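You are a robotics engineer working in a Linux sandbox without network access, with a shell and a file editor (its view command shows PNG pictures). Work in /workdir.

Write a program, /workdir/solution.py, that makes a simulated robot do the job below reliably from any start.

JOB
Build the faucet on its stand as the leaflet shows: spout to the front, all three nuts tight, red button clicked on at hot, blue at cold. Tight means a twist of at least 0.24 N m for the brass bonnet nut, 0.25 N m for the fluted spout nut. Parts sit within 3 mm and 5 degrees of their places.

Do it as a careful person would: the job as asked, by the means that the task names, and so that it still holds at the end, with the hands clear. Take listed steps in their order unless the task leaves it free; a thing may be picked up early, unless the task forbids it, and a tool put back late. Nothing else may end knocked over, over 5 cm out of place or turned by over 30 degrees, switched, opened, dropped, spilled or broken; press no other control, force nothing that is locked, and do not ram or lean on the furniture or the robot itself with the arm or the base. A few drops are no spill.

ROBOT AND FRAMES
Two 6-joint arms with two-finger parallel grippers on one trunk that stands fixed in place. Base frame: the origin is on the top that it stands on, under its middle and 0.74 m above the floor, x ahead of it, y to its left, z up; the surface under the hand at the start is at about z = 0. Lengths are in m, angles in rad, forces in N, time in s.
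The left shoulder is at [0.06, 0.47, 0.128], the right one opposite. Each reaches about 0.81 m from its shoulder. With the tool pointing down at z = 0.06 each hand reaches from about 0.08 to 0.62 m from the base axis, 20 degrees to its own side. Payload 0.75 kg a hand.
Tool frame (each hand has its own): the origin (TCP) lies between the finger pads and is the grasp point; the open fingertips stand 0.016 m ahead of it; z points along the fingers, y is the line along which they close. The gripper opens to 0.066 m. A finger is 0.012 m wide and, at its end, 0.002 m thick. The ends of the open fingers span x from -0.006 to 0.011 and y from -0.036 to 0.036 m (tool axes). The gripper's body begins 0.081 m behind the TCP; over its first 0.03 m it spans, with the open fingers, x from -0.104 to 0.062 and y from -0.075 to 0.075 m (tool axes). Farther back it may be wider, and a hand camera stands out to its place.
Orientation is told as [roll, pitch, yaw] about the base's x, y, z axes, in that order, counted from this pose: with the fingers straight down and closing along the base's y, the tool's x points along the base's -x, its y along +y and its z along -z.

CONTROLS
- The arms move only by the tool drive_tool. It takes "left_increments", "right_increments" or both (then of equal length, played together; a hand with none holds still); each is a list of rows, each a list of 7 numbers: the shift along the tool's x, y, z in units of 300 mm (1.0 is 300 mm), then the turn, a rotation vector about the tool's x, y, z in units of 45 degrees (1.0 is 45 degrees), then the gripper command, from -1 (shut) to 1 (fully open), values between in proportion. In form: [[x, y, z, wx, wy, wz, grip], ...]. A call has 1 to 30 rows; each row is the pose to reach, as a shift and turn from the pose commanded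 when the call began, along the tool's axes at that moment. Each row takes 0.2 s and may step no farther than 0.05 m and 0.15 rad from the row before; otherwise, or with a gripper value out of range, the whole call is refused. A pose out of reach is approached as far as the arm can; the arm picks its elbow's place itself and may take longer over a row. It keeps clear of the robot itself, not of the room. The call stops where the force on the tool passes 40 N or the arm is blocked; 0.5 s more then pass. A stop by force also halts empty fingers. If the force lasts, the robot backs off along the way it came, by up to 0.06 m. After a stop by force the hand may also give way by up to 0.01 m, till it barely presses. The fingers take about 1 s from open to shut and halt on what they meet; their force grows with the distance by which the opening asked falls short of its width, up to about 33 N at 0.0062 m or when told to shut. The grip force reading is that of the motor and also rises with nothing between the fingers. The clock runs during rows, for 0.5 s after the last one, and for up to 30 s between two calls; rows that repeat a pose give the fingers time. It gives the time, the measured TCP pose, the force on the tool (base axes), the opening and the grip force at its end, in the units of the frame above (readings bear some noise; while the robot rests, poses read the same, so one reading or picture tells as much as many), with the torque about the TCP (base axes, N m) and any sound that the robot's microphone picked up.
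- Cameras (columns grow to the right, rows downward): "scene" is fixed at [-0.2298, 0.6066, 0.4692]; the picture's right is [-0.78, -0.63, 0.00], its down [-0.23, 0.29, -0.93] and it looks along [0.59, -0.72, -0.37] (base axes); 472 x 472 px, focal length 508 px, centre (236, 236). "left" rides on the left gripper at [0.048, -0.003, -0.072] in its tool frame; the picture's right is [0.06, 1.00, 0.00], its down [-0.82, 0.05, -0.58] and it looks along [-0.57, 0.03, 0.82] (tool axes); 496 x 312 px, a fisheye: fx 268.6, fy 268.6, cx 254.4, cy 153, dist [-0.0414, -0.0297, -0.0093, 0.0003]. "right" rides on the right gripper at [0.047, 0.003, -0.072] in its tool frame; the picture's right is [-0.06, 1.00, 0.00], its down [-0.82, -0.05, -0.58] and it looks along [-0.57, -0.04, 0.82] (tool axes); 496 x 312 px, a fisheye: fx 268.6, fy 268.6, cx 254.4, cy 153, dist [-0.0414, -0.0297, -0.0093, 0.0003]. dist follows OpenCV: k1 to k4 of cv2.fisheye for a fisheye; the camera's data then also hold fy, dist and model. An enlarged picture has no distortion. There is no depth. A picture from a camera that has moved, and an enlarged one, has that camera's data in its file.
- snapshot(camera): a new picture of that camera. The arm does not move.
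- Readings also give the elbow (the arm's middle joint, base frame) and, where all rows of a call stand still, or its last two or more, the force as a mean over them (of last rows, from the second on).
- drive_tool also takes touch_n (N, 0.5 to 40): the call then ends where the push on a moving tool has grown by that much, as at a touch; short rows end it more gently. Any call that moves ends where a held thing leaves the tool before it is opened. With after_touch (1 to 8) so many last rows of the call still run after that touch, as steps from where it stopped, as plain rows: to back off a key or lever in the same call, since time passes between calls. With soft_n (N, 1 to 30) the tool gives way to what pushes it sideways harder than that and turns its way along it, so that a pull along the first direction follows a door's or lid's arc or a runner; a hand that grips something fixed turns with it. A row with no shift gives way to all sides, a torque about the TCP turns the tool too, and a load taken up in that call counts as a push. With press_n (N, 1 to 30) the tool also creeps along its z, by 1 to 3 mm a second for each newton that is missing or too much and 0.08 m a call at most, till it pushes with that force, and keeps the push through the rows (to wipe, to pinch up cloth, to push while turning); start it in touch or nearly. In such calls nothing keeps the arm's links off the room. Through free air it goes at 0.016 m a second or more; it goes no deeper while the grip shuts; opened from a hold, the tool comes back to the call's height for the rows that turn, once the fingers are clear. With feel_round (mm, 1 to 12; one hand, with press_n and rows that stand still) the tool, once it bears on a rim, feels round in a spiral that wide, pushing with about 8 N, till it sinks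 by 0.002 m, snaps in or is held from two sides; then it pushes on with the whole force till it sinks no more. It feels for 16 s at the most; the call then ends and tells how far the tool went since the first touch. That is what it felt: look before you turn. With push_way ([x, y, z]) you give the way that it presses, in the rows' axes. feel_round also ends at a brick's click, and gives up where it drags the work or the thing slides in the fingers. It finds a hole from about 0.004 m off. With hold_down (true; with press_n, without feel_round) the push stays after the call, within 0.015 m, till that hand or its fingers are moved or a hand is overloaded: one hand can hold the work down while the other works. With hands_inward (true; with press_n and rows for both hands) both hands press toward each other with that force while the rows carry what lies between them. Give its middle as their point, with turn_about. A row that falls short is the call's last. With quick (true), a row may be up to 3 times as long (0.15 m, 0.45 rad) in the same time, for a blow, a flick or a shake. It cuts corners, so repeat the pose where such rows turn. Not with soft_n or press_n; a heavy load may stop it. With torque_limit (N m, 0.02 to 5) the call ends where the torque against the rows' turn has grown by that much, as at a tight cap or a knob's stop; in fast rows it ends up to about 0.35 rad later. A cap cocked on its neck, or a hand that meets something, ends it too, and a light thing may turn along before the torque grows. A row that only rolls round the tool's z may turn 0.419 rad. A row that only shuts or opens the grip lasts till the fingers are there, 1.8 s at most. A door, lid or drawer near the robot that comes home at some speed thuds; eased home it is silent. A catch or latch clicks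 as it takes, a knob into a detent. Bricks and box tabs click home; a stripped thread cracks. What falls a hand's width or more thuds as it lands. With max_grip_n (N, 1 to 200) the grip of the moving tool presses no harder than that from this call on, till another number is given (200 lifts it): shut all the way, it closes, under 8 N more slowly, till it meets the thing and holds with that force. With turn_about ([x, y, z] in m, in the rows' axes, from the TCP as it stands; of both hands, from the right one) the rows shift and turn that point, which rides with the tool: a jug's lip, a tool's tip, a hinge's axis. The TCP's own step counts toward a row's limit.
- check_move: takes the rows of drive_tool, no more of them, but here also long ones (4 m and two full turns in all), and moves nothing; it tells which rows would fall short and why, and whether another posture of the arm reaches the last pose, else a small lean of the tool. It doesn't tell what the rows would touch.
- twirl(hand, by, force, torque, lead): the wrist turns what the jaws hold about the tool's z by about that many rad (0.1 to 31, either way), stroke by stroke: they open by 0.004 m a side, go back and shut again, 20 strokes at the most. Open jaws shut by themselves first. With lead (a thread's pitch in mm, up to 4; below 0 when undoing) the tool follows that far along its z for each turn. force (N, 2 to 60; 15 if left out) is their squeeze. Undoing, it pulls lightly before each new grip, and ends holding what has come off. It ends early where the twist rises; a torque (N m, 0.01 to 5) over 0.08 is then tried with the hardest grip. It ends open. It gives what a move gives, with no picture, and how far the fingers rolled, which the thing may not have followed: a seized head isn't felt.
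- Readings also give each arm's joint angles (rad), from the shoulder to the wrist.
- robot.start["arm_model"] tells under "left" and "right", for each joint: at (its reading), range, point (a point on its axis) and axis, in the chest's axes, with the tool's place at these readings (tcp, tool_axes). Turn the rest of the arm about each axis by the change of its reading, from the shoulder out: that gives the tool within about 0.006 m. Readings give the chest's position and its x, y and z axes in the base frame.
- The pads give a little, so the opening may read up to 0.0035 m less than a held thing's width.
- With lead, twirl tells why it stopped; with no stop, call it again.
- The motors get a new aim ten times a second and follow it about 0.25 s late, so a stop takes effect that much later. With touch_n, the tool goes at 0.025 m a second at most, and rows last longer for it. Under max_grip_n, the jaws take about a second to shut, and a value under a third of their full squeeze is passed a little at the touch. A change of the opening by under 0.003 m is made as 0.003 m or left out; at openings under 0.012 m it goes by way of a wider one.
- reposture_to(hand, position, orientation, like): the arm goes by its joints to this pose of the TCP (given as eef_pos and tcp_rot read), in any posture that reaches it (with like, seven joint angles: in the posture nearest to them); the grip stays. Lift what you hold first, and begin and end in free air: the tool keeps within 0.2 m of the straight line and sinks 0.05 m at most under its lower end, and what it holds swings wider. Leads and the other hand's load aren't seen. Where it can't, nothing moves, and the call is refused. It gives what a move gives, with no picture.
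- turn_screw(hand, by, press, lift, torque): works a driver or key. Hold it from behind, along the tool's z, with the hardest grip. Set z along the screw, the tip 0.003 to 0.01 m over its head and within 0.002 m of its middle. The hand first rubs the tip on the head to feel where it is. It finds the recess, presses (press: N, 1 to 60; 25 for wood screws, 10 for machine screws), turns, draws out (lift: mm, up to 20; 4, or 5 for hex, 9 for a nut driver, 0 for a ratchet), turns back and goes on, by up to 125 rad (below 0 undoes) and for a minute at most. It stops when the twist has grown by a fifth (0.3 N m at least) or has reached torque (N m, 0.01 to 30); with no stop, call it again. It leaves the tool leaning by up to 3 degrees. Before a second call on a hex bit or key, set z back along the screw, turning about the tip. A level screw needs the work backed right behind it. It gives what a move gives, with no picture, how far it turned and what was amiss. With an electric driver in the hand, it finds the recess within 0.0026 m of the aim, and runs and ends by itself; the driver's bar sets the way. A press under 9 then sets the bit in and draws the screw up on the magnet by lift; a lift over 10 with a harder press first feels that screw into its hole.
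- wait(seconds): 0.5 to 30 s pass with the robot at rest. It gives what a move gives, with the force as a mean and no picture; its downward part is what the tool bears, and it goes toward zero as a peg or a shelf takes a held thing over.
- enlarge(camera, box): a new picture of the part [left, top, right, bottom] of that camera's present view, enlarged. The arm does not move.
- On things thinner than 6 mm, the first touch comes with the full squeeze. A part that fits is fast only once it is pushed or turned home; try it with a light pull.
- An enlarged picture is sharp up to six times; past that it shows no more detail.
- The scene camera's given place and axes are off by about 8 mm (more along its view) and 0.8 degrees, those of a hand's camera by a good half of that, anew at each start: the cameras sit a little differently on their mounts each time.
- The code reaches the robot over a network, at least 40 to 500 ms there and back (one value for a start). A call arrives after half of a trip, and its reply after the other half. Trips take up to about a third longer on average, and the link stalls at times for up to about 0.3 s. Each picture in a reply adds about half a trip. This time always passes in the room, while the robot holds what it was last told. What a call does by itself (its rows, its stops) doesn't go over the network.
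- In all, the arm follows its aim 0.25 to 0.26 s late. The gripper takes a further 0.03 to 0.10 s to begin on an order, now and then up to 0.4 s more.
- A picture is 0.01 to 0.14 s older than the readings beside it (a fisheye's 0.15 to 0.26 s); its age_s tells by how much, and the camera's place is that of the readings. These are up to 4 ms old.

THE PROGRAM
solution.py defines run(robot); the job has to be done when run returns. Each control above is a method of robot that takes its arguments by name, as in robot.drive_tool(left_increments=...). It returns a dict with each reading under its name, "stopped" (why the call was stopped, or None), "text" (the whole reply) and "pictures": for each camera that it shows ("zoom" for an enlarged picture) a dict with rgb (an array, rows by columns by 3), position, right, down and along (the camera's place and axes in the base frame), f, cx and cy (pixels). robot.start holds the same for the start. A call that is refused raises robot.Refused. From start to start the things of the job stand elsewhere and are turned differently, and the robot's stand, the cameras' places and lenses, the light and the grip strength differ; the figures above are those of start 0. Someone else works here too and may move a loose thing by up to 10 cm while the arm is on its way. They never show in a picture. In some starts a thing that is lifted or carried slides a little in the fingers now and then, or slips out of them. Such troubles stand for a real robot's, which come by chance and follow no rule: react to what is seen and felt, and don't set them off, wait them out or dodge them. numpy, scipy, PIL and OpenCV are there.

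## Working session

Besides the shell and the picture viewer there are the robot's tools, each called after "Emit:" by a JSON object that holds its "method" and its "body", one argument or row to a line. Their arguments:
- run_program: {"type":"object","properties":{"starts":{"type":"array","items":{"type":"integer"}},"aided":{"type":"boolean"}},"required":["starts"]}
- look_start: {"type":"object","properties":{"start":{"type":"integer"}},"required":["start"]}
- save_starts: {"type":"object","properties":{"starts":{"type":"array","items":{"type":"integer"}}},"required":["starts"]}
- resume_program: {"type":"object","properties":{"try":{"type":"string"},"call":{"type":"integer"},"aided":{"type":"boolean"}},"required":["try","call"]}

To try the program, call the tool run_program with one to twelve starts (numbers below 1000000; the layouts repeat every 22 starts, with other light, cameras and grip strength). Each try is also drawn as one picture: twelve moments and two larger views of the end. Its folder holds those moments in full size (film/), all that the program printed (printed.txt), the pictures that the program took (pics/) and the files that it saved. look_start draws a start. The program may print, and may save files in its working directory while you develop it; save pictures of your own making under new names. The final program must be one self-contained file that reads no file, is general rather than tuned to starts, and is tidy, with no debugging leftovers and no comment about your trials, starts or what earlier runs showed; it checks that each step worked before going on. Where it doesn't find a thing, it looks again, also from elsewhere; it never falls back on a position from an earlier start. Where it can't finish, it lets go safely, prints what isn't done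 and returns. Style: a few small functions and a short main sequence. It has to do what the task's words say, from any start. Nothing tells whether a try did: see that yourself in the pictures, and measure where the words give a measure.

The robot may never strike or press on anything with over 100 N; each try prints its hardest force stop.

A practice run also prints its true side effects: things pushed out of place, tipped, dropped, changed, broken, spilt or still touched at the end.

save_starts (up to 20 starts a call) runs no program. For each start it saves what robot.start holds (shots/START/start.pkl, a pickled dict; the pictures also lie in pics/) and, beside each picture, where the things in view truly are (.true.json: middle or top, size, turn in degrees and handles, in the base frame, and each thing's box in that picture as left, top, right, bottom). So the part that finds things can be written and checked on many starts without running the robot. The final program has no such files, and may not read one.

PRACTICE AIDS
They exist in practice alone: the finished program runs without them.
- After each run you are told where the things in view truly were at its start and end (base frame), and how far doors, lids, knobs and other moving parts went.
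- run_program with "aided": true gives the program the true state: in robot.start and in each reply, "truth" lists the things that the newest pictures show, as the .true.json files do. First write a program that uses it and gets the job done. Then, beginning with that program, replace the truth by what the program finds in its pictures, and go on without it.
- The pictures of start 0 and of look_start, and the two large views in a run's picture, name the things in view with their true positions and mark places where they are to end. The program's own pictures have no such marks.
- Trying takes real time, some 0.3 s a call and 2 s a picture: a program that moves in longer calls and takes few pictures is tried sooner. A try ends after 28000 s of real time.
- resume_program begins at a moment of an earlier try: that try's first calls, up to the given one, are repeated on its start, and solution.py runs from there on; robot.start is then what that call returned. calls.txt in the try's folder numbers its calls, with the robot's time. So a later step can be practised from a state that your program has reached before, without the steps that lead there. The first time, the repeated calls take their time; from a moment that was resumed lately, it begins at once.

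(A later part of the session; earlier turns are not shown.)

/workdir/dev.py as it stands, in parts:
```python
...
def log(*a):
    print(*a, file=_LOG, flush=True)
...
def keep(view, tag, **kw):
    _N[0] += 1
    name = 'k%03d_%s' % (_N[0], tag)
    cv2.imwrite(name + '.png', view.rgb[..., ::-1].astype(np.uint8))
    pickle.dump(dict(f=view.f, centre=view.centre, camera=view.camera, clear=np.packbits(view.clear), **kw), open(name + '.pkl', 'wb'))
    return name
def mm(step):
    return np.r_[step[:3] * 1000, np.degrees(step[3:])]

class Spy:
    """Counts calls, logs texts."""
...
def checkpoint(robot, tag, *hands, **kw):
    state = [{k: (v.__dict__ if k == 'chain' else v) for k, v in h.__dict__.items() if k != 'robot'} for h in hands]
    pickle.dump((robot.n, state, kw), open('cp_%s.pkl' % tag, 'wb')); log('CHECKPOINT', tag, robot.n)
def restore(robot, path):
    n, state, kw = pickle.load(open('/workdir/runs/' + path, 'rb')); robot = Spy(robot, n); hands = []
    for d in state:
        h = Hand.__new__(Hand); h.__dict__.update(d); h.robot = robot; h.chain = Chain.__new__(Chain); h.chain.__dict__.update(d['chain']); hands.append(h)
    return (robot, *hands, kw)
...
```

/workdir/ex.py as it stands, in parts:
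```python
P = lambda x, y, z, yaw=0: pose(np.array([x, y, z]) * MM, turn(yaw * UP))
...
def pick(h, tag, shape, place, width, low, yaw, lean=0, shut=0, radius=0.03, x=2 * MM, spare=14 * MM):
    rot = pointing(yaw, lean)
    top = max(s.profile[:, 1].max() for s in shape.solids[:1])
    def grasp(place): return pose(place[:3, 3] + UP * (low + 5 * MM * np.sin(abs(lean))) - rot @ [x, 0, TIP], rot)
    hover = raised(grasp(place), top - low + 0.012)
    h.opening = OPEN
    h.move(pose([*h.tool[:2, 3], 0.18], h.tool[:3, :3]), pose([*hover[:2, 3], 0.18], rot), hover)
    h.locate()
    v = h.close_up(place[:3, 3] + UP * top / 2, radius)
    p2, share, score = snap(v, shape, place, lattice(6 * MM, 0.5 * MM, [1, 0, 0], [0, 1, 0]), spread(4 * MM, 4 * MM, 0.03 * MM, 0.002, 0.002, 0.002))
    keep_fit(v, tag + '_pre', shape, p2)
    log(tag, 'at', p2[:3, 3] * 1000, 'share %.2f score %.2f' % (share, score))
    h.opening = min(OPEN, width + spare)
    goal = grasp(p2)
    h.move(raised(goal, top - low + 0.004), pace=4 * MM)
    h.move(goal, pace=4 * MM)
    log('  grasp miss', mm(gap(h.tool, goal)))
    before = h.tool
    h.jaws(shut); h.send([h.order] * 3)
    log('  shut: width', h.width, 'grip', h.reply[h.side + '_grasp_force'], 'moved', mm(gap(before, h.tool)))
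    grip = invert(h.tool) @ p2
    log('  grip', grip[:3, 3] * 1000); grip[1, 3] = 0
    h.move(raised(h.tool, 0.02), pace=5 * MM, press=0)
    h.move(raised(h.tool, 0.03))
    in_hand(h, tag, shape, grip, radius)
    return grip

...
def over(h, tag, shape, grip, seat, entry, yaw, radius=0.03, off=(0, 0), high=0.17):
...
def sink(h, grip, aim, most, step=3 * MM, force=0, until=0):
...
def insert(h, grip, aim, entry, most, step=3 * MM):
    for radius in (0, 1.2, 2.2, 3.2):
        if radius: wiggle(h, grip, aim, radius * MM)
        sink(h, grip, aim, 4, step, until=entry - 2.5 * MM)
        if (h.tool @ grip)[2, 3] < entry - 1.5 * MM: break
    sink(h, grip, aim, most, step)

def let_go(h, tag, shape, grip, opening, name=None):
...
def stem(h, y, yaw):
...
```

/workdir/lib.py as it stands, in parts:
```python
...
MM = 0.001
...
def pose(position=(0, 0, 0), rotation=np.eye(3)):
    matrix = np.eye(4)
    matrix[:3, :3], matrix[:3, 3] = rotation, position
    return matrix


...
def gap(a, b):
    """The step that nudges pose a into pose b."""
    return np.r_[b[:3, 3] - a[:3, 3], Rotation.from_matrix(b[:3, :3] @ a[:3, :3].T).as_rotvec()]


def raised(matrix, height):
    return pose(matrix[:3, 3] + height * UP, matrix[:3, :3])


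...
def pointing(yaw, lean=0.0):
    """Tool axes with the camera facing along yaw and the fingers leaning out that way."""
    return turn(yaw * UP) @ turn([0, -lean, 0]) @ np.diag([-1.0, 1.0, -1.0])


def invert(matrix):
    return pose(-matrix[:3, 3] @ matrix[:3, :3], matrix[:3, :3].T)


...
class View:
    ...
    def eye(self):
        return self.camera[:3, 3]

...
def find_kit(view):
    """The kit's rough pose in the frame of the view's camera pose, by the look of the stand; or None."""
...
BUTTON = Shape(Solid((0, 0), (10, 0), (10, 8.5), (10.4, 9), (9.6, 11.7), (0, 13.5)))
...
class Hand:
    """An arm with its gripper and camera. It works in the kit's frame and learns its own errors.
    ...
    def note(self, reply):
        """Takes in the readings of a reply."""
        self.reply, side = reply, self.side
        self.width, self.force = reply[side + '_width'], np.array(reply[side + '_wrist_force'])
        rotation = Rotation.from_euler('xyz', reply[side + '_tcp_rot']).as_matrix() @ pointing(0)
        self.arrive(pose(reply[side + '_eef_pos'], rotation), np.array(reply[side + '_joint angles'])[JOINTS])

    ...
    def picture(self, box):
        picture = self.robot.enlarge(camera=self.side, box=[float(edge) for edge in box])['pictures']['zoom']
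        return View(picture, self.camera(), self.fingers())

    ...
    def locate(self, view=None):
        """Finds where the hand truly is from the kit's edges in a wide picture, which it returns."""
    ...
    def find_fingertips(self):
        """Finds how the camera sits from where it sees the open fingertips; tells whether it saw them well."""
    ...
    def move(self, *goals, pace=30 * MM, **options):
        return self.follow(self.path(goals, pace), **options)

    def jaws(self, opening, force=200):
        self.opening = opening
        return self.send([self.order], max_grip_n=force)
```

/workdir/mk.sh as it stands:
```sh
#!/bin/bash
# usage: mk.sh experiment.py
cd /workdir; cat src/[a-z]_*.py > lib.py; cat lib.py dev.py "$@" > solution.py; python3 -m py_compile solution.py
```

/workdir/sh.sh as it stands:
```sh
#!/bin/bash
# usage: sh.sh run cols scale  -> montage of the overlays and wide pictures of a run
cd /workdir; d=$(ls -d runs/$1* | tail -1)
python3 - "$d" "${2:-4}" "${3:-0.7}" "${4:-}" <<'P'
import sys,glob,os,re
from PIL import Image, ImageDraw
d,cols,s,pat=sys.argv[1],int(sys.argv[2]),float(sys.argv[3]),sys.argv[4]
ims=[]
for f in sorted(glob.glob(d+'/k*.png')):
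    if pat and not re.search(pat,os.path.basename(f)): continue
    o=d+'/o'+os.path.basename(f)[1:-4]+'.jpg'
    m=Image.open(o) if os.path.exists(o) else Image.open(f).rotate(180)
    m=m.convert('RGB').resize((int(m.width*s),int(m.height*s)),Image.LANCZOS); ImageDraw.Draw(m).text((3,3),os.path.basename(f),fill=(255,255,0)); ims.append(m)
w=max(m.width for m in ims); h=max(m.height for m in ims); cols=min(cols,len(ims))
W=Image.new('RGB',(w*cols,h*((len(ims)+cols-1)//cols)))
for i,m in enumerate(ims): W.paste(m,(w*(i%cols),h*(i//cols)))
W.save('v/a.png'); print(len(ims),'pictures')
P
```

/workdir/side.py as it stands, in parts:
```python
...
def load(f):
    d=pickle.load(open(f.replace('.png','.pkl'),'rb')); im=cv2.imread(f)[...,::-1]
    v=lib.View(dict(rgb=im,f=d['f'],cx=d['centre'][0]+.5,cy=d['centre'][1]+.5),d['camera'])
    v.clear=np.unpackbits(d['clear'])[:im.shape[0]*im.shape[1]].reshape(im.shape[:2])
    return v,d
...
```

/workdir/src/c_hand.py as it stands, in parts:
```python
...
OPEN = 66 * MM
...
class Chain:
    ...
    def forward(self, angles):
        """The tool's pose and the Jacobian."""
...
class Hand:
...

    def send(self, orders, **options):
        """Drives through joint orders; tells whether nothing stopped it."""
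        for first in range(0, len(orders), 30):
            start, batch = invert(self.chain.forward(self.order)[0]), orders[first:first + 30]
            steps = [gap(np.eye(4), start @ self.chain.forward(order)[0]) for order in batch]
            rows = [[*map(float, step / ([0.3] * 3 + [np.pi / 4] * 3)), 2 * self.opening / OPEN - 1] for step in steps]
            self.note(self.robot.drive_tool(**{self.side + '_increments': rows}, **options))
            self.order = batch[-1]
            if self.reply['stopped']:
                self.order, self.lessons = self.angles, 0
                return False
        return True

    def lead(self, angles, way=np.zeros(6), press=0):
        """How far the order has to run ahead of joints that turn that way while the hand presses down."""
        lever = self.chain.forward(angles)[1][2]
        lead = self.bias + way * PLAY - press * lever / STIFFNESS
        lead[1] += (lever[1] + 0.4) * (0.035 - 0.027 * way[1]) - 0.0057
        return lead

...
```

```bash
cd /workdir; ./lg 040; ./sh.sh 040 4 0.65
```

```text
/workdir/runs/040_start0
stem tip [0.11 -101.03 122. ] share 0.64 [-0.1 1.07]
dome at [26.82 -208.14 12.01] share 0.35 score 0.40
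 grasp miss [-0.14 -0.12 -0.88 -0.19 0.04 -0.08]
 shut: width 0.049 grip 32.7 moved [0.47 -1.01 -0.6 -0.25 -0.08 -0.47]
 grip [1.67 0.9 26.27]
 held [0.54 -0.4 -1.02 0.54 0.3 -0. ] share 0.42 score 0.37 width 0.049
 over [-0.76 0.16 -1.81 0.08 0.11 0.1 ]
 F 0 part [0.9 -101.38 123.59] tilt [-0.11 -0.03] F [-0.3 0.1 2.2] w 0.049 
 F 0 part [0.45 -101.49 119.12] tilt [-0.01 0.15] F [1.5 1.1 4. ] w 0.049 
 F 0 part [0.48 -101.96 114.44] tilt [0.09 0.27] F [0.2 1.5 3.3] w 0.049 
 F 0 part [1.03 -101.43 110.4 ] tilt [-0.02 0.16] F [1.7 1.6 3.5] w 0.049 
 F 0 part [0.82 -101.76 105.89] tilt [-0.03 0.16] F [1. 1.4 4.8] w 0.049 
 F 0 part [1.52 -100.89 101.18] tilt [-0.03 0.17] F [0.2 1. 5.2] w 0.049 
 F 0 part [1.08 -101.11 96.38] tilt [0.02 0.18] F [0.8 1.5 5.6] w 0.049 
 F 0 part [1. -101.45 91.86] tilt [-0.04 0.18] F [0.9 0.6 5.1] w 0.049 
 F 0 part [0.44 -101.76 88.58] tilt [0.07 0.19] F [-1. 0.8 7.5] w 0.049 
 F 0 part [-0.09 -101.79 84.68] tilt [0.12 0.2 ] F [0.9 0.6 5. ] w 0.049 
 F 0 part [0.19 -101.77 80.32] tilt [-0.05 0.08] F [-0.3 1.6 3.8] w 0.049 
 F 0 part [0.03 -101.69 76.14] tilt [0.06 0.09] F [0.5 1.1 4.6] w 0.049 
 F 0 part [-0.01 -102.04 71.11] tilt [-0.07 0.1 ] F [-0.1 1.1 3.9] w 0.049 
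 F 0 part [0. -101.92 66.24] tilt [0.09 0.23] F [-0.9 0.5 3.9] w 0.049 
 F 0 part [0.2 -102.15 61.54] tilt [0.09 0.23] F [-2.2 0. 6.2] w 0.049 
 F 0 part [0.19 -102.25 56.88] tilt [-0.09 0.12] F [0.5 1.8 4.3] w 0.049 
 F 0 part [0.29 -102.06 55.78] tilt [-0.09 0.12] F [-0.8 1.2 17.5] w 0.049 
 F 4 part [0.44 -101.99 55.24] tilt [-0.2 -0.06] F [-0.5 0.6 19.2] w 0.049 
 F 8 part [0.39 -102.05 54.81] tilt [-0.31 -0.17] F [-2.1 -1.7 22.6] w 0.049 
 F 12 part [0.78 -101.95 54.21] tilt [-0.31 -0.17] F [-3. -2.4 22.4] w 0.049 
dome set [2.26 -101.41 55.76] share 0.40 ('dome', array([-1., -101., 75.]), 'z', [0.056, 0.094], 'yaw', -90.0, 'tilt', 0)
CHECKPOINT dome 722
stem tip [0.46 -101.16 122. ] share 0.60 [0.73 -0.45]
handle at [40.09 -297.92 12. ] share 0.31 score 0.36
 grasp miss [-0.25 -0.06 -0.03 -0.17 0.04 0.27]
 shut: width 0.0232 grip 33.4 moved [-0.1 -0.1 -0.09 -0.04 0.04 0. ]
 grip [2.1 0.09 20.94]
 held [-1.12 -0.17 -0.06 0.27 -0.57 0.11] share 0.37 score 0.26 width 0.023
 over [-0.66 0.56 -0.48 0.12 -0.06 -0.38]
CHECKPOINT handle_over 738
 F 0 part [0.42 -101.85 120.92] tilt [-0.08 0.02] F [1.3 0.4 4.9] w 0.023 
 F 0 part [0.03 -101.68 116.3 ] tilt [-0.08 0.03] F [0.1 0.3 4.4] w 0.023 
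 F 0 part [-0.07 -101.92 111.59] tilt [-0.05 0.08] F [0.7 0.1 3.4] w 0.023 
 F 0 part [-0.16 -101.75 106.68] tilt [-0.06 0.09] F [0.9 1.7 3.4] w 0.023 
 F 0 part [-0.06 -101.87 102.36] tilt [-0.07 0.09] F [0.5 0.1 4.6] w 0.023 
 F 0 part [-0.25 -102. 98.24] tilt [-0.07 0.1 ] F [1. 0.5 3.5] w 0.023 
 F 0 part [0.05 -102.02 94.93] tilt [-0.08 0.1 ] F [0.6 -0.6 9.7] w 0.023 
 F 0 part [0.21 -101.86 94.78] tilt [-0.24 -0.06] F [-0.2 0.8 18.4] w 0.023 
 F 4 part [0.21 -101.86 94.68] tilt [-0.24 -0.06] F [-1.6 -0.6 23.2] w 0.023 
 F 8 part [0.24 -101.84 94.55] tilt [-0.32 -0.15] F [0.5 0.7 26.9] w 0.023 
 F 12 part [0.24 -101.74 94.45] tilt [-0.32 -0.14] F [-2.2 -3.2 25.7] w 0.023 
 F 16 part [0.3 -101.7 94.35] tilt [-0.23 -0.23] F [-1. 0.5 33.9] w 0.023 
 #751 drive_tool: stopped in row 2 (right hand): the force on the tool passed its limit at 42 N (the readings are from after the stop); the commanded pose is now the measured one
 F 20 part [0.33 -101.67 94.63] tilt [-0.31 -0.31] F [0.1 0.4 3.2] w 0.023 stopped in row 2 (right hand): the force on the tool passed its limit at 42 N (the readings are from after the stop); the commanded pose is now t
CHECKPOINT handle_on 751
handle set [-0.83 -101.87 98.2 ] share 0.38 ('handle', array([-2., -101., 104.]), 'z', [0.094, 0.114], 'yaw', -90.0, 'tilt', 0)
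CHECKPOINT handle 757
8 pictures
```

View /workdir/v/a.png

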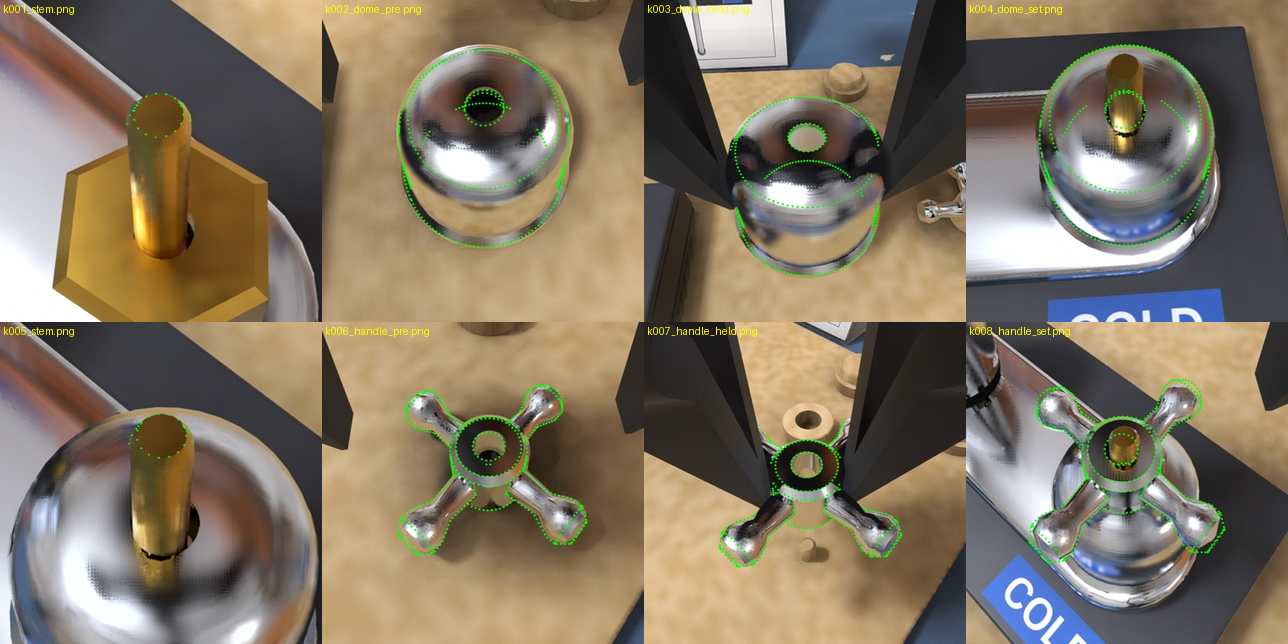

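```bash
cd /workdir; cat > e5.py <<'E'

def run(robot):
    robot, L, R, k = restore(robot, '040_start0/cp_handle.pkl')
    R.move(raised(R.tool, 0.05), pose([-0.03, -0.3, 0.22], pointing(0.3)))
    h = L; h.bias *= 0; h.lessons = 0; h.note(robot.wait(seconds=0.5))
    g = pick(h, 'blue', BUTTON, P(92, 200, 12), 21 * MM, 3 * MM, -1.0, x=2 * MM, radius=0.02, spare=10 * MM)
    t = lambda z: pose([0.09, 0.075, z], (h.tool @ g)[:3, :3]) @ invert(g)
    h.move(t(0.06), t(0.02)); h.move(t(0.013), pace=3 * MM); sink(h, g, t(0.013), 0, 2 * MM)
    h.jaws(34 * MM); h.move(raised(h.tool, 0.02), pace=5 * MM); h.move(raised(h.tool, 0.15), pose([-0.05, 0.35, 0.25], pointing(-0.5)))
    h = R
    tip = stem(h, -0.1016, 0.8)
    h.move(raised(h.tool, 0.03))
    g = pick(h, 'blue', BUTTON, P(90, 75, 12), 21 * MM, 3 * MM, 0.6, x=2 * MM, radius=0.02, spare=10 * MM)
    aim = over(h, 'blue', BUTTON, g, tip, 0.122, np.pi / 4, high=0.19)
    checkpoint(robot, 'button_over', L, R, g=g, aim=aim)
    insert(h, g, aim, 0.122, 32, step=2 * MM)
    let_go(h, 'blue', BUTTON, g, 30 * MM)
    checkpoint(robot, 'button', L, R)
E
./mk.sh ex.py e5.py
```

```text
(no output)
```

Emit:
{"method": "resume_program", "body": {
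  "try": "040_start0",
  "call": 757,
  "aided": true
}}

```text
start 0: the program crashed; ended at 1108 s after 18 calls; force stops 1, the hardest at 42 N; side effects: none; picture: runs/041_start0/film.png
truly, at the start (base frame, m): chrome deck plate middle [0.409, -0.08, 0.019], turned -90.0 degrees; valve cartridge middle [0.246, 0.115, 0.047], turned -90.0 degrees; fiber gasket middle [0.246, 0.172, 0.022], turned -90.0 degrees; chrome dome middle [0.316, 0.128, 0.031], turned -90.0 degrees; cross handle middle [0.329, 0.218, 0.022], turned -90.0 degrees; spout seal ring middle [0.44, -0.325, 0.022], turned -90.0 degrees; valve cartridge middle [0.246, -0.275, 0.047], turned -90.0 degrees; fiber gasket middle [0.246, -0.332, 0.022], turned -90.0 degrees; chrome dome middle [0.316, -0.288, 0.031], turned -90.0 degrees; cross handle middle [0.329, -0.378, 0.022], turned -90.0 degrees; spout seal ring middle [0.44, -0.395, 0.022], turned -90.0 degrees; swing spout middle [0.439, 0.169, 0.045], turned -180.0 degrees; spray diverter middle [0.384, -0.33, 0.03], turned -90.0 degrees; brass bonnet nut middle [0.252, 0.246, 0.023], turned -22.0 degrees; red index button middle [0.382, 0.185, 0.019], turned -90.0 degrees; brass bonnet nut middle [0.252, -0.395, 0.023], turned -90.0 degrees
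truly, at the end (base frame, m): chrome deck plate middle [0.287, -0.079, 0.049], turned -90.0 degrees; valve cartridge middle [0.246, 0.115, 0.047], turned -90.0 degrees; fiber gasket middle [0.246, 0.172, 0.022], turned -90.0 degrees; chrome dome middle [0.316, 0.128, 0.031], turned -90.0 degrees; cross handle middle [0.329, 0.218, 0.022], turned -90.0 degrees; spout seal ring middle [0.288, -0.081, 0.058], turned -44.0 degrees; valve cartridge middle [0.287, -0.181, 0.087], turned -46.0 degrees; chrome dome middle [0.288, -0.181, 0.075], turned -90.0 degrees; cross handle middle [0.287, -0.181, 0.104], turned -90.0 degrees; spout seal ring middle [0.288, -0.08, 0.104], turned -50.0 degrees; swing spout middle [0.212, -0.073, 0.096], turned -96.0 degrees; brass bonnet nut middle [0.252, 0.246, 0.023], turned -22.0 degrees; red index button middle [0.382, 0.185, 0.019], turned -90.0 degrees; blue index button middle [0.38, -0.004, 0.019], turned -87.0 degrees; fluted spout nut middle [0.288, -0.08, 0.12], turned -56.0 degrees; faucet parts board middle [0.333, -0.08, 0.024], turned -90.0 degrees
Traceback (most recent call last):
  File "solution.py", line 770, in run
    h.jaws(34 * MM); h.move(raised(h.tool, 0.02), pace=5 * MM); h.move(raised(h.tool, 0.15), pose([-0.05, 0.35, 0.25], pointing(-0.5)))
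                                                                ~~~~~~^^^^^^^^^^^^^^^^^^^^^^^^^^^^^^^^^^^^^^^^^^^^^^^^^^^^^^^^^^^^^^^^^
  File "solution.py", line 540, in move
    return self.follow(self.path(goals, pace), **options)
                       ~~~~~~~~~^^^^^^^^^^^^^
  File "solution.py", line 535, in path
    raise Trouble('a place is out of reach')
<run_path>.Trouble: a place is out of reach
```

```bash
cd /workdir; ./lg 041; ./sh.sh 041 3 0.65
```

```text
/workdir/runs/041_start0
blue at [92.17 199.98 12.01] share 0.31 score 0.36
 grasp miss [0.45 0.36 -0.22 -0.08 0.09 -0.16]
 shut: width 0.0196 grip 32.7 moved [-0.16 0.05 -0.38 -0.3 0.28 -0.12]
 grip [1.95 0.77 18.83]
 held [1.33 -0.05 -2.68 -0.07 -0.5 0. ] share 0.70 score 0.30 width 0.0196
 F 0 part [89.86 74.97 12.65] tilt [-0.09 0.05] F [-8.2 11.1 4.3] w 0.0193 
 F 0 part [89.96 74.97 12.65] tilt [-0.09 0.04] F [-8.1 10.3 5.3] w 0.0193 
2 pictures
```

View /workdir/v/a.png

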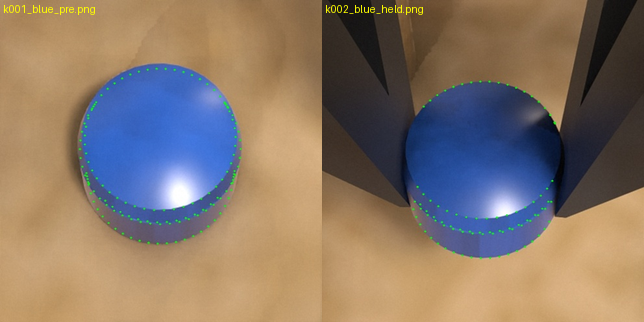

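```bash
cd /workdir; sed -i 's/h.move(raised(h.tool, 0.15), pose(\[-0.05, 0.35, 0.25\]/h.move(pose([0.08, 0.12, 0.1], pointing(-1)), pose([0.03, 0.25, 0.2], pointing(-1)), pose([-0.05, 0.35, 0.25]/; s/pose(\[0.09, 0.075, z\]/pose([0.09, 0.065, z]/; s/P(90, 75, 12), 21 \* MM, 3 \* MM, 0.6/P(90, 65, 12), 21 * MM, 3 * MM, 0.9, lean=0.15/' e5.py; sed -i 's/h.move(pose(\[\*h.tool\[:2, 3\], 0.18\], h.tool\[:3, :3\]), pose(\[\*hover\[:2, 3\], 0.18\], rot), hover)/h.move(pose([*h.tool[:2, 3], 0.18], h.tool[:3, :3]), pose([*hover[:2, 3], 0.17], rot), hover)/' ex.py; ./mk.sh ex.py e5.py
```

```text
(no output)
```

Emit:
{"method": "resume_program", "body": {
  "try": "040_start0",
  "call": 757,
  "aided": true
}}

```text
start 0: the program crashed; ended at 1117 s after 23 calls; force stops 0; side effects: none; picture: runs/042_start0/film.png
truly, at the start (base frame, m): chrome deck plate middle [0.409, -0.08, 0.019], turned -90.0 degrees; valve cartridge middle [0.246, 0.115, 0.047], turned -90.0 degrees; fiber gasket middle [0.246, 0.172, 0.022], turned -90.0 degrees; chrome dome middle [0.316, 0.128, 0.031], turned -90.0 degrees; cross handle middle [0.329, 0.218, 0.022], turned -90.0 degrees; spout seal ring middle [0.44, -0.325, 0.022], turned -90.0 degrees; valve cartridge middle [0.246, -0.275, 0.047], turned -90.0 degrees; fiber gasket middle [0.246, -0.332, 0.022], turned -90.0 degrees; chrome dome middle [0.316, -0.288, 0.031], turned -90.0 degrees; cross handle middle [0.329, -0.378, 0.022], turned -90.0 degrees; spout seal ring middle [0.44, -0.395, 0.022], turned -90.0 degrees; swing spout middle [0.439, 0.169, 0.045], turned -180.0 degrees; spray diverter middle [0.384, -0.33, 0.03], turned -90.0 degrees; brass bonnet nut middle [0.252, 0.246, 0.023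], turned -22.0 degrees; red index button middle [0.382, 0.185, 0.019], turned -90.0 degrees; brass bonnet nut middle [0.252, -0.395, 0.023], turned -90.0 degrees
truly, at the end (base frame, m): chrome deck plate middle [0.287, -0.079, 0.049], turned -90.0 degrees; valve cartridge middle [0.246, 0.115, 0.047], turned -90.0 degrees; fiber gasket middle [0.246, 0.172, 0.022], turned -90.0 degrees; chrome dome middle [0.316, 0.128, 0.031], turned -90.0 degrees; cross handle middle [0.329, 0.218, 0.022], turned -90.0 degrees; spout seal ring middle [0.288, -0.081, 0.058], turned -44.0 degrees; valve cartridge middle [0.287, -0.181, 0.087], turned -46.0 degrees; chrome dome middle [0.288, -0.181, 0.075], turned -90.0 degrees; cross handle middle [0.287, -0.181, 0.104], turned -90.0 degrees; spout seal ring middle [0.288, -0.08, 0.104], turned -50.0 degrees; swing spout middle [0.212, -0.073, 0.096], turned -96.0 degrees; brass bonnet nut middle [0.252, 0.246, 0.023], turned -22.0 degrees; red index button middle [0.382, 0.185, 0.019], turned -90.0 degrees; blue index button middle [0.38, -0.015, 0.019], turned -89.0 degrees; fluted spout nut middle [0.288, -0.08, 0.12], turned -56.0 degrees; faucet stand middle [0.288, -0.08, 0.066], turned -90.0 degrees
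Traceback (most recent call last):
  File "solution.py", line 774, in run
    g = pick(h, 'blue', BUTTON, P(90, 65, 12), 21 * MM, 3 * MM, 0.9, lean=0.15, x=2 * MM, radius=0.02, spare=10 * MM)
  File "solution.py", line 640, in pick
    h.move(pose([*h.tool[:2, 3], 0.18], h.tool[:3, :3]), pose([*hover[:2, 3], 0.17], rot), hover)
    ~~~~~~^^^^^^^^^^^^^^^^^^^^^^^^^^^^^^^^^^^^^^^^^^^^^^^^^^^^^^^^^^^^^^^^^^^^^^^^^^^^^^^^^^^^^^^
  File "solution.py", line 540, in move
    return self.follow(self.path(goals, pace), **options)
           ~~~~~~~~~~~^^^^^^^^^^^^^^^^^^^^^^^^^^^^^^^^^^^
  File "solution.py", line 519, in follow
    done = self.send([(self.order + orders[0]) / 2, *orders, orders[-1]], **options)
  File "solution.py", line 498, in send
    self.note(self.robot.drive_tool(**{self.side + '_increments': rows}, **options))
              ~~~~~~~~~~~~~~~~~~~~~^^^^^^^^^^^^^^^^^^^^^^^^^^^^^^^^^^^^^^^^^^^^^^^^
  File "solution.py", line 570, in call
    r = f(**kw); self.n += 1
Refused: row 11 steps farther than a row can; nothing moved
```

```bash
cd /workdir; ./lg 042; ./sh.sh 042 3 0.55
```

```text
/workdir/runs/042_start0
blue at [92. 200.33 12. ] share 0.31 score 0.39
 grasp miss [0.46 -0.22 -0.11 0.14 -0.09 -0.25]
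 shut: width 0.0196 grip 33.2 moved [-0.21 -0. -0.4 -0. 0. -0. ]
 grip [1.48 0.5 18.71]
 held [0.92 -0.05 -2.4 -0.16 -0.37 -0. ] share 0.72 score 0.31 width 0.0196
 F 0 part [90.46 64.61 12.43] tilt [-0.38 0.63] F [8.6 -12.3 14.5] w 0.0196 
stem tip [0.62 -101.03 122.01] share 0.62 [0.59 -0.55]
3 pictures
```

View /workdir/v/a.png

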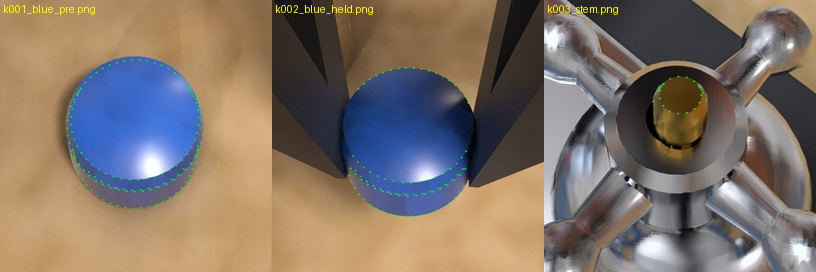

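```bash
cd /workdir; python3 - <<'E'
s=open('src/c_hand.py').read()
old=s[s.index("    def send(self, orders"):s.index("    def lead(")]
new='''    def send(self, orders, **options):
        """Drives through joint orders; tells whether nothing stopped it."""
        queue = []
        for before, order in zip([self.order, *orders], orders):
            step = gap(self.chain.forward(before)[0], self.chain.forward(order)[0])
            count = int(max(np.linalg.norm(step[:3]) / 0.044, np.linalg.norm(step[3:]) / 0.14)) + 1
            queue += [before + (order - before) * (k + 1) / count for k in range(count)]
        for first in range(0, len(queue), 30):
            start, batch = invert(self.chain.forward(self.order)[0]), queue[first:first + 30]
            steps = [gap(np.eye(4), start @ self.chain.forward(order)[0]) for order in batch]
            rows = [[*map(float, step / ([0.3] * 3 + [np.pi / 4] * 3)), 2 * self.opening / OPEN - 1] for step in steps]
            self.note(self.robot.drive_tool(**{self.side + '_increments': rows}, **options))
            self.order = batch[-1]
            if self.reply['stopped']:
                self.order, self.lessons = self.angles, 0
                return False
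        return True

'''
open('src/c_hand.py','w').write(s.replace(old,new))
E
sed -i "s/0.9, lean=0.15,/0.9, lean=0.25,/" e5.py; ./mk.sh ex.py e5.py
```

```text
(no output)
```

Emit:
{"method": "resume_program", "body": {
  "try": "040_start0",
  "call": 757,
  "aided": true
}}

```text
start 0: the program ran to its end; ended at 1158 s after 55 calls; force stops 0; side effects: none; picture: runs/043_start0/film.png
truly, at the start (base frame, m): chrome deck plate middle [0.409, -0.08, 0.019], turned -90.0 degrees; valve cartridge middle [0.246, 0.115, 0.047], turned -90.0 degrees; fiber gasket middle [0.246, 0.172, 0.022], turned -90.0 degrees; chrome dome middle [0.316, 0.128, 0.031], turned -90.0 degrees; cross handle middle [0.329, 0.218, 0.022], turned -90.0 degrees; spout seal ring middle [0.44, -0.325, 0.022], turned -90.0 degrees; valve cartridge middle [0.246, -0.275, 0.047], turned -90.0 degrees; fiber gasket middle [0.246, -0.332, 0.022], turned -90.0 degrees; chrome dome middle [0.316, -0.288, 0.031], turned -90.0 degrees; cross handle middle [0.329, -0.378, 0.022], turned -90.0 degrees; spout seal ring middle [0.44, -0.395, 0.022], turned -90.0 degrees; swing spout middle [0.439, 0.169, 0.045], turned -180.0 degrees; spray diverter middle [0.384, -0.33, 0.03], turned -90.0 degrees; brass bonnet nut middle [0.252, 0.246, 0.023], turned -22.0 degrees; red index button middle [0.382, 0.185, 0.019], turned -90.0 degrees; brass bonnet nut middle [0.252, -0.395, 0.023], turned -90.0 degrees
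truly, at the end (base frame, m): chrome deck plate middle [0.287, -0.079, 0.049], turned -90.0 degrees; valve cartridge middle [0.246, 0.115, 0.047], turned -90.0 degrees; fiber gasket middle [0.246, 0.172, 0.022], turned -90.0 degrees; chrome dome middle [0.316, 0.128, 0.031], turned -90.0 degrees; cross handle middle [0.329, 0.218, 0.022], turned -90.0 degrees; spout seal ring middle [0.288, -0.08, 0.058], turned -44.0 degrees; chrome dome middle [0.288, -0.181, 0.075], turned -90.0 degrees; cross handle middle [0.287, -0.181, 0.104], turned -90.0 degrees; spout seal ring middle [0.289, -0.08, 0.104], turned -50.0 degrees; swing spout middle [0.212, -0.073, 0.096], turned -96.0 degrees; brass bonnet nut middle [0.252, 0.246, 0.023], turned -22.0 degrees; red index button middle [0.382, 0.185, 0.019], turned -90.0 degrees; blue index button middle [0.287, -0.182, 0.121], turned -98.0 degrees; fluted spout nut middle [0.288, -0.08, 0.12], turned -56.0 degrees; faucet stand middle [0.288, -0.08, 0.066], turned -90.0 degrees; faucet parts board middle [0.333, -0.08, 0.024], turned -90.0 degrees
```

```bash
cd /workdir; ./lg 043 | tail -n +7; ./sh.sh 043 3 0.55 'k00[456]'
```

```text
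 F 0 part [90.97 64.45 12.29] tilt [-1.22 1.27] F [-4.3 6.2 10.2] w 0.0196 
stem tip [0.38 -101.23 122. ] share 0.56 [0.32 -0.29]
blue at [92.67 63.37 12. ] share 0.32 score 0.35
 grasp miss [0.7 0.18 0.63 0.12 -0.15 0.11]
 shut: width 0.0198 grip 33.2 moved [-0.01 0.22 -0.38 0.05 0.17 0.05]
 grip [2.32 -0.65 19.24]
 held [-0.58 -0.06 -0.61 0.1 -0.68 -0.03] share 0.38 score 0.25 width 0.0198
 over [0.65 -0.62 -0.12 0.2 -0.09 0.15]
CHECKPOINT button_over 792
 F 0 part [-0.05 -100.57 123.19] tilt [0.01 0.11] F [0.9 0.9 4.4] w 0.0198 
 F 0 part [-0. -100.06 122.27] tilt [-0.07 0.03] F [0.3 0.7 9. ] w 0.0198 
 F 4 part [0.21 -99.67 122.24] tilt [-0.1 -0.18] F [1.3 4.3 17.1] w 0.0198 
 wiggle 1.2 part [-0.99 -102.61 116.84] tilt [0.55 0.54] F [8.6 14. -0.9] w 0.0198 
 F 0 part [-0.47 -101.87 115.43] tilt [0.08 0.02] F [-0.9 -0.7 14.9] w 0.0198 
 F 0 part [-0.38 -101.81 115.38] tilt [-0.11 -0.19] F [-3.9 -3.7 15.3] w 0.0198 
 F 4 part [-0.39 -101.74 115.27] tilt [-0.1 -0.36] F [-2.9 -3.3 16. ] w 0.0198 
 F 8 part [-0.5 -101.76 115.16] tilt [-0.08 -0.37] F [-1.4 -1.9 19.1] w 0.0198 
 #801 drive_tool: heard: snap
 F 12 part [-0.41 -102.47 114.27] tilt [-0.05 -0.09] F [-0.1 -0.8 22.3] w 0.0198 
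 F 16 part [-0.48 -102.44 114.06] tilt [-0.12 -0.18] F [-1.9 -2.4 27.7] w 0.0198 
 F 20 part [-0.48 -102.33 113.86] tilt [-0.12 -0.19] F [-2.3 -5.4 25.9] w 0.0198 
 F 24 part [-0.67 -102.36 113.55] tilt [-0.13 -0.17] F [2. 1.9 30.1] w 0.0198 
 F 28 part [-0.76 -102.62 111.78] tilt [0.07 0.03] F [-0.5 -0.8 29.7] w 0.0198 
 F 28 part [-0.85 -102.63 111.57] tilt [0.06 0.03] F [0.5 0.5 34.3] w 0.0198 
blue set [-0.7 -102.73 116.3 ] share 0.54 ('blue', array([-2., -102., 121.]), 'z', [0.114, 0.128], 'yaw', -98.0, 'tilt', 0)
CHECKPOINT button 812
3 pictures
```

View /workdir/v/a.png

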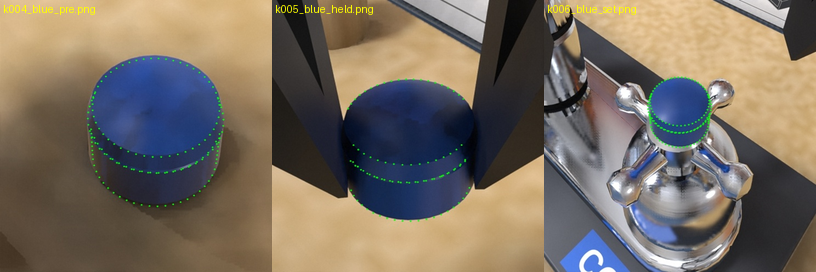

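```bash
cd /workdir; python3 - <<'E'
import json,glob,pickle,numpy as np
seen={}
for s in range(22):
    for f in glob.glob('shots/%d/pics/*.true.json'%s):
        d=json.load(open(f)); d=d if isinstance(d,list) else d.get('things',d)
        for t in d:
            if any(k in t['name'] for k in ('leaf','rag','cloth','instruc')) : seen.setdefault(t['name'],{})[s]=t
            else: seen.setdefault(t['name'],{})
print(list(seen))
for n,v in seen.items():
    for s,t in list(v.items())[:5]: print(n,s,{k:t[k] for k in t if k not in('name','box')})
st=pickle.load(open('shots/0/start.pkl','rb')); print(list(st))
E
cat > e5.py <<'E'

def run(robot):
    robot = Spy(robot); T = list(robot.start.get('truth', []))
    L, R = Hand(robot, 'left'), Hand(robot, 'right')
    L.move(pose([0.22, 0.33, 0.27], pointing(-0.5)))
    R.move(pose([0.33, -0.15, 0.28], pointing(0)))
    v = R.picture([20, 0, 490, 200])
    L.kit = R.kit = find_kit(v)
    for h, sg in ((R, -1), (L, 1)):
        if h is L: L.errors[14:18] = R.errors[14:18]
        for x, y, yaw, lean in ((0, 0.17, 0, 0), (0.03, 0.17, 1.2, 0.2), (0.02, 0.27, 1.57, 0), (0.02, 0.38, 1.57, 0), (0.08, 0.28, 0, 0.1), (-0.02, 0.27, -0.3, 0), (-0.12, 0.24, 0, 0)):
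            h.move(pose([x, sg * y, 0.19], pointing(-sg * yaw, lean)))
            v = h.locate()
            log(h.side, 'share %.2f' % v.share, 'innov', mm(h.innov), v.rgb.shape, v.f)
            keep(v, h.side + '_wide'); T += robot.truth
            for box in ([55, 0, 265, 210], [245, 0, 455, 210]):
                keep(h.picture(box), h.side + '_half'); T += robot.truth
        for y, z, yaw, lean in ((0.28, 0.14, 0.5, 0), (0.25, 0.16, -0.5, 0)):
            h.move(pose([0.0, sg * y, z], pointing(-sg * yaw, lean)))
            v = h.locate(); log(h.side, 'share %.2f' % v.share, 'innov', mm(h.innov))
            v = h.find_fingertips()
            log('tips share %.2f' % v.share, mm(h.innov), 'seat', mm(gap(h.mount, h.seat)))
        h.move(pose([-0.05, sg * 0.35, 0.27], pointing(-sg * 0.5)))
    pickle.dump(T, open('truth.pkl', 'wb'))
    checkpoint(robot, 'cal', L, R)
E
./mk.sh ex.py e5.py
```

```text
['chrome deck plate', 'valve cartridge', 'fiber gasket', 'chrome dome', 'cross handle', 'spout seal ring', 'swing spout', 'spray diverter', 'brass bonnet nut', 'red index button']
['stopped', 'text', 'time', 'left_eef_pos', 'left_tcp_rot', 'left_wrist_force', 'left_moment', 'left_width', 'left_grasp_force', 'left_joint angles', 'left_elbow', 'right_eef_pos', 'right_tcp_rot', 'right_wrist_force', 'right_moment', 'right_width', 'right_grasp_force', 'right_joint angles', 'right_elbow', 'chest position', 'chest axes', 'pictures', 'arm_model']
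```

Emit:
{"method": "run_program", "body": {
  "starts": [0,2,7,13],
  "aided": true
}}

```text
start 0: the program ran to its end; ended at 66 s after 73 calls; force stops 0; side effects: none; picture: runs/044_start0/film.png
truly, at the start (base frame, m): chrome deck plate middle [0.409, -0.08, 0.019], turned -90.0 degrees; valve cartridge middle [0.246, 0.115, 0.047], turned -90.0 degrees; fiber gasket middle [0.246, 0.172, 0.022], turned -90.0 degrees; chrome dome middle [0.316, 0.128, 0.031], turned -90.0 degrees; cross handle middle [0.329, 0.218, 0.022], turned -90.0 degrees; spout seal ring middle [0.44, -0.325, 0.022], turned -90.0 degrees; valve cartridge middle [0.246, -0.275, 0.047], turned -90.0 degrees; fiber gasket middle [0.246, -0.332, 0.022], turned -90.0 degrees; chrome dome middle [0.316, -0.288, 0.031], turned -90.0 degrees; cross handle middle [0.329, -0.378, 0.022], turned -90.0 degrees; spout seal ring middle [0.44, -0.395, 0.022], turned -90.0 degrees; swing spout middle [0.439, 0.169, 0.045], turned -180.0 degrees; spray diverter middle [0.384, -0.33, 0.03], turned -90.0 degrees; brass bonnet nut middle [0.252, 0.246, 0.023], turned -22.0 degrees; red index button middle [0.382, 0.185, 0.019], turned -90.0 degrees; brass bonnet nut middle [0.252, -0.395, 0.023], turned -90.0 degrees
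truly, at the end (base frame, m): chrome deck plate middle [0.409, -0.08, 0.019], turned -90.0 degrees; valve cartridge middle [0.246, 0.115, 0.047], turned -90.0 degrees; fiber gasket middle [0.246, 0.172, 0.022], turned -90.0 degrees; chrome dome middle [0.316, 0.128, 0.031], turned -90.0 degrees; cross handle middle [0.329, 0.218, 0.022], turned -90.0 degrees; spout seal ring middle [0.44, -0.325, 0.022], turned -90.0 degrees; valve cartridge middle [0.246, -0.275, 0.047], turned -90.0 degrees; fiber gasket middle [0.246, -0.332, 0.022], turned -90.0 degrees; chrome dome middle [0.316, -0.288, 0.031], turned -90.0 degrees; cross handle middle [0.329, -0.378, 0.022], turned -90.0 degrees; spout seal ring middle [0.44, -0.395, 0.022], turned -90.0 degrees; swing spout middle [0.439, 0.169, 0.045], turned -180.0 degrees; spray diverter middle [0.384, -0.33, 0.03], turned -90.0 degrees; brass bonnet nut middle [0.252, 0.246, 0.023], turned -22.0 degrees; red index button middle [0.382, 0.185, 0.019], turned -90.0 degrees; brass bonnet nut middle [0.252, -0.395, 0.023], turned -90.0 degrees

start 2: the program ran to its end; ended at 85 s after 73 calls; force stops 0; side effects: none; picture: runs/044_start2/film.png
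truly, at the start (base frame, m): chrome deck plate middle [0.509, -0.08, 0.019], turned -90.0 degrees; valve cartridge middle [0.346, 0.115, 0.047], turned -90.0 degrees; fiber gasket middle [0.346, 0.172, 0.022], turned -90.0 degrees; chrome dome middle [0.416, 0.128, 0.031], turned -90.0 degrees; cross handle middle [0.277, 0.137, 0.01], turned 45.0 degrees; spout seal ring middle [0.54, -0.325, 0.022], turned -90.0 degrees; valve cartridge middle [0.346, -0.275, 0.047], turned -90.0 degrees; fiber gasket middle [0.346, -0.332, 0.022], turned -90.0 degrees; chrome dome middle [0.416, -0.288, 0.031], turned -90.0 degrees; cross handle middle [0.435, -0.404, 0.022], turned 153.0 degrees; spout seal ring middle [0.54, -0.395, 0.022], turned -90.0 degrees; swing spout middle [0.539, 0.169, 0.045], turned -180.0 degrees; spray diverter middle [0.581, -0.4, 0.018], turned 70.0 degrees; brass bonnet nut middle [0.348, 0.242, 0.023], turned 44.0 degrees; red index button middle [0.482, 0.185, 0.019], turned -90.0 degrees; brass bonnet nut middle [0.352, -0.395, 0.023], turned -90.0 degrees
truly, at the end (base frame, m): chrome deck plate middle [0.509, -0.08, 0.019], turned -90.0 degrees; valve cartridge middle [0.346, 0.115, 0.047], turned -90.0 degrees; fiber gasket middle [0.346, 0.172, 0.022], turned -90.0 degrees; chrome dome middle [0.416, 0.128, 0.031], turned -90.0 degrees; cross handle middle [0.277, 0.137, 0.01], turned 45.0 degrees; spout seal ring middle [0.54, -0.325, 0.022], turned -90.0 degrees; valve cartridge middle [0.346, -0.275, 0.047], turned -90.0 degrees; fiber gasket middle [0.346, -0.332, 0.022], turned -90.0 degrees; chrome dome middle [0.416, -0.288, 0.031], turned -90.0 degrees; cross handle middle [0.435, -0.404, 0.022], turned 153.0 degrees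; spout seal ring middle [0.54, -0.395, 0.022], turned -90.0 degrees; swing spout middle [0.539, 0.169, 0.045], turned -180.0 degrees; spray diverter middle [0.581, -0.4, 0.018], turned 70.0 degrees; brass bonnet nut middle [0.348, 0.242, 0.023], turned 44.0 degrees; red index button middle [0.482, 0.185, 0.019], turned -90.0 degrees; brass bonnet nut middle [0.352, -0.395, 0.023], turned -90.0 degrees

start 7: the program ran to its end; ended at 70 s after 73 calls; force stops 0; side effects: none; picture: runs/044_start7/film.png
truly, at the start (base frame, m): chrome deck plate middle [0.509, -0.08, 0.019], turned -90.0 degrees; valve cartridge middle [0.484, 0.09, 0.047], turned -51.0 degrees; fiber gasket middle [0.346, 0.172, 0.022], turned -90.0 degrees; chrome dome middle [0.416, 0.128, 0.031], turned -90.0 degrees; cross handle middle [0.428, 0.307, 0.01], turned 134.0 degrees; spout seal ring middle [0.54, -0.325, 0.022], turned -90.0 degrees; valve cartridge middle [0.373, -0.277, 0.047], turned -64.0 degrees; fiber gasket middle [0.346, -0.332, 0.022], turned -90.0 degrees; chrome dome middle [0.434, -0.295, 0.031], turned -87.0 degrees; cross handle middle [0.455, -0.395, 0.022], turned 127.0 degrees; spout seal ring middle [0.54, -0.395, 0.022], turned -90.0 degrees; swing spout middle [0.539, 0.169, 0.045], turned -180.0 degrees; spray diverter middle [0.582, -0.397, 0.018], turned 16.0 degrees; brass bonnet nut middle [0.371, 0.221, 0.023], turned -134.0 degrees; red index button middle [0.482, 0.185, 0.019], turned -90.0 degrees; brass bonnet nut middle [0.352, -0.395, 0.023], turned -90.0 degrees
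truly, at the end (base frame, m): chrome deck plate middle [0.509, -0.08, 0.019], turned -90.0 degrees; valve cartridge middle [0.484, 0.09, 0.047], turned -51.0 degrees; fiber gasket middle [0.346, 0.172, 0.022], turned -90.0 degrees; chrome dome middle [0.416, 0.128, 0.031], turned -90.0 degrees; cross handle middle [0.428, 0.307, 0.01], turned 134.0 degrees; spout seal ring middle [0.54, -0.325, 0.022], turned -90.0 degrees; valve cartridge middle [0.373, -0.277, 0.047], turned -64.0 degrees; fiber gasket middle [0.346, -0.332, 0.022], turned -90.0 degrees; chrome dome middle [0.434, -0.295, 0.031], turned -87.0 degrees; cross handle middle [0.455, -0.395, 0.022], turned 127.0 degrees; spout seal ring middle [0.54, -0.395, 0.022], turned -90.0 degrees; swing spout middle [0.539, 0.169, 0.045], turned -180.0 degrees; spray diverter middle [0.582, -0.397, 0.018], turned 16.0 degrees; brass bonnet nut middle [0.371, 0.221, 0.023], turned -134.0 degrees; red index button middle [0.482, 0.185, 0.019], turned -90.0 degrees; brass bonnet nut middle [0.352, -0.395, 0.023], turned -90.0 degrees

start 13: the program ran to its end; ended at 61 s after 73 calls; force stops 0; side effects: none; picture: runs/044_start13/film.png
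truly, at the start (base frame, m): chrome deck plate middle [0.409, -0.08, 0.019], turned -90.0 degrees; valve cartridge middle [0.246, 0.115, 0.047], turned -90.0 degrees; fiber gasket middle [0.246, 0.172, 0.022], turned -90.0 degrees; chrome dome middle [0.316, 0.128, 0.031], turned -90.0 degrees; cross handle middle [0.189, 0.169, 0.012], turned 94.0 degrees; spout seal ring middle [0.44, -0.325, 0.022], turned -90.0 degrees; valve cartridge middle [0.246, -0.275, 0.047], turned -90.0 degrees; fiber gasket middle [0.246, -0.332, 0.022], turned -90.0 degrees; chrome dome middle [0.316, -0.288, 0.031], turned -90.0 degrees; cross handle middle [0.329, -0.378, 0.022], turned -90.0 degrees; spout seal ring middle [0.44, -0.395, 0.022], turned -90.0 degrees; swing spout middle [0.439, 0.169, 0.045], turned -180.0 degrees; spray diverter middle [0.423, -0.356, 0.018], turned -124.0 degrees; brass bonnet nut middle [0.234, 0.242, 0.023], turned 38.0 degrees; red index button middle [0.382, 0.185, 0.019], turned -90.0 degrees; brass bonnet nut middle [0.252, -0.395, 0.023], turned -90.0 degrees
truly, at the end (base frame, m): chrome deck plate middle [0.409, -0.08, 0.019], turned -90.0 degrees; valve cartridge middle [0.246, 0.115, 0.047], turned -90.0 degrees; fiber gasket middle [0.246, 0.172, 0.022], turned -90.0 degrees; chrome dome middle [0.316, 0.128, 0.031], turned -90.0 degrees; cross handle middle [0.189, 0.169, 0.012], turned 94.0 degrees; spout seal ring middle [0.44, -0.325, 0.022], turned -90.0 degrees; valve cartridge middle [0.246, -0.275, 0.047], turned -90.0 degrees; fiber gasket middle [0.246, -0.332, 0.022], turned -90.0 degrees; chrome dome middle [0.316, -0.288, 0.031], turned -90.0 degrees; cross handle middle [0.329, -0.378, 0.022], turned -90.0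 degrees; spout seal ring middle [0.44, -0.395, 0.022], turned -90.0 degrees; swing spout middle [0.439, 0.169, 0.045], turned -180.0 degrees; spray diverter middle [0.423, -0.356, 0.018], turned -124.0 degrees; brass bonnet nut middle [0.234, 0.242, 0.023], turned 38.0 degrees; red index button middle [0.382, 0.185, 0.019], turned -90.0 degrees; brass bonnet nut middle [0.252, -0.395, 0.023], turned -90.0 degrees
```

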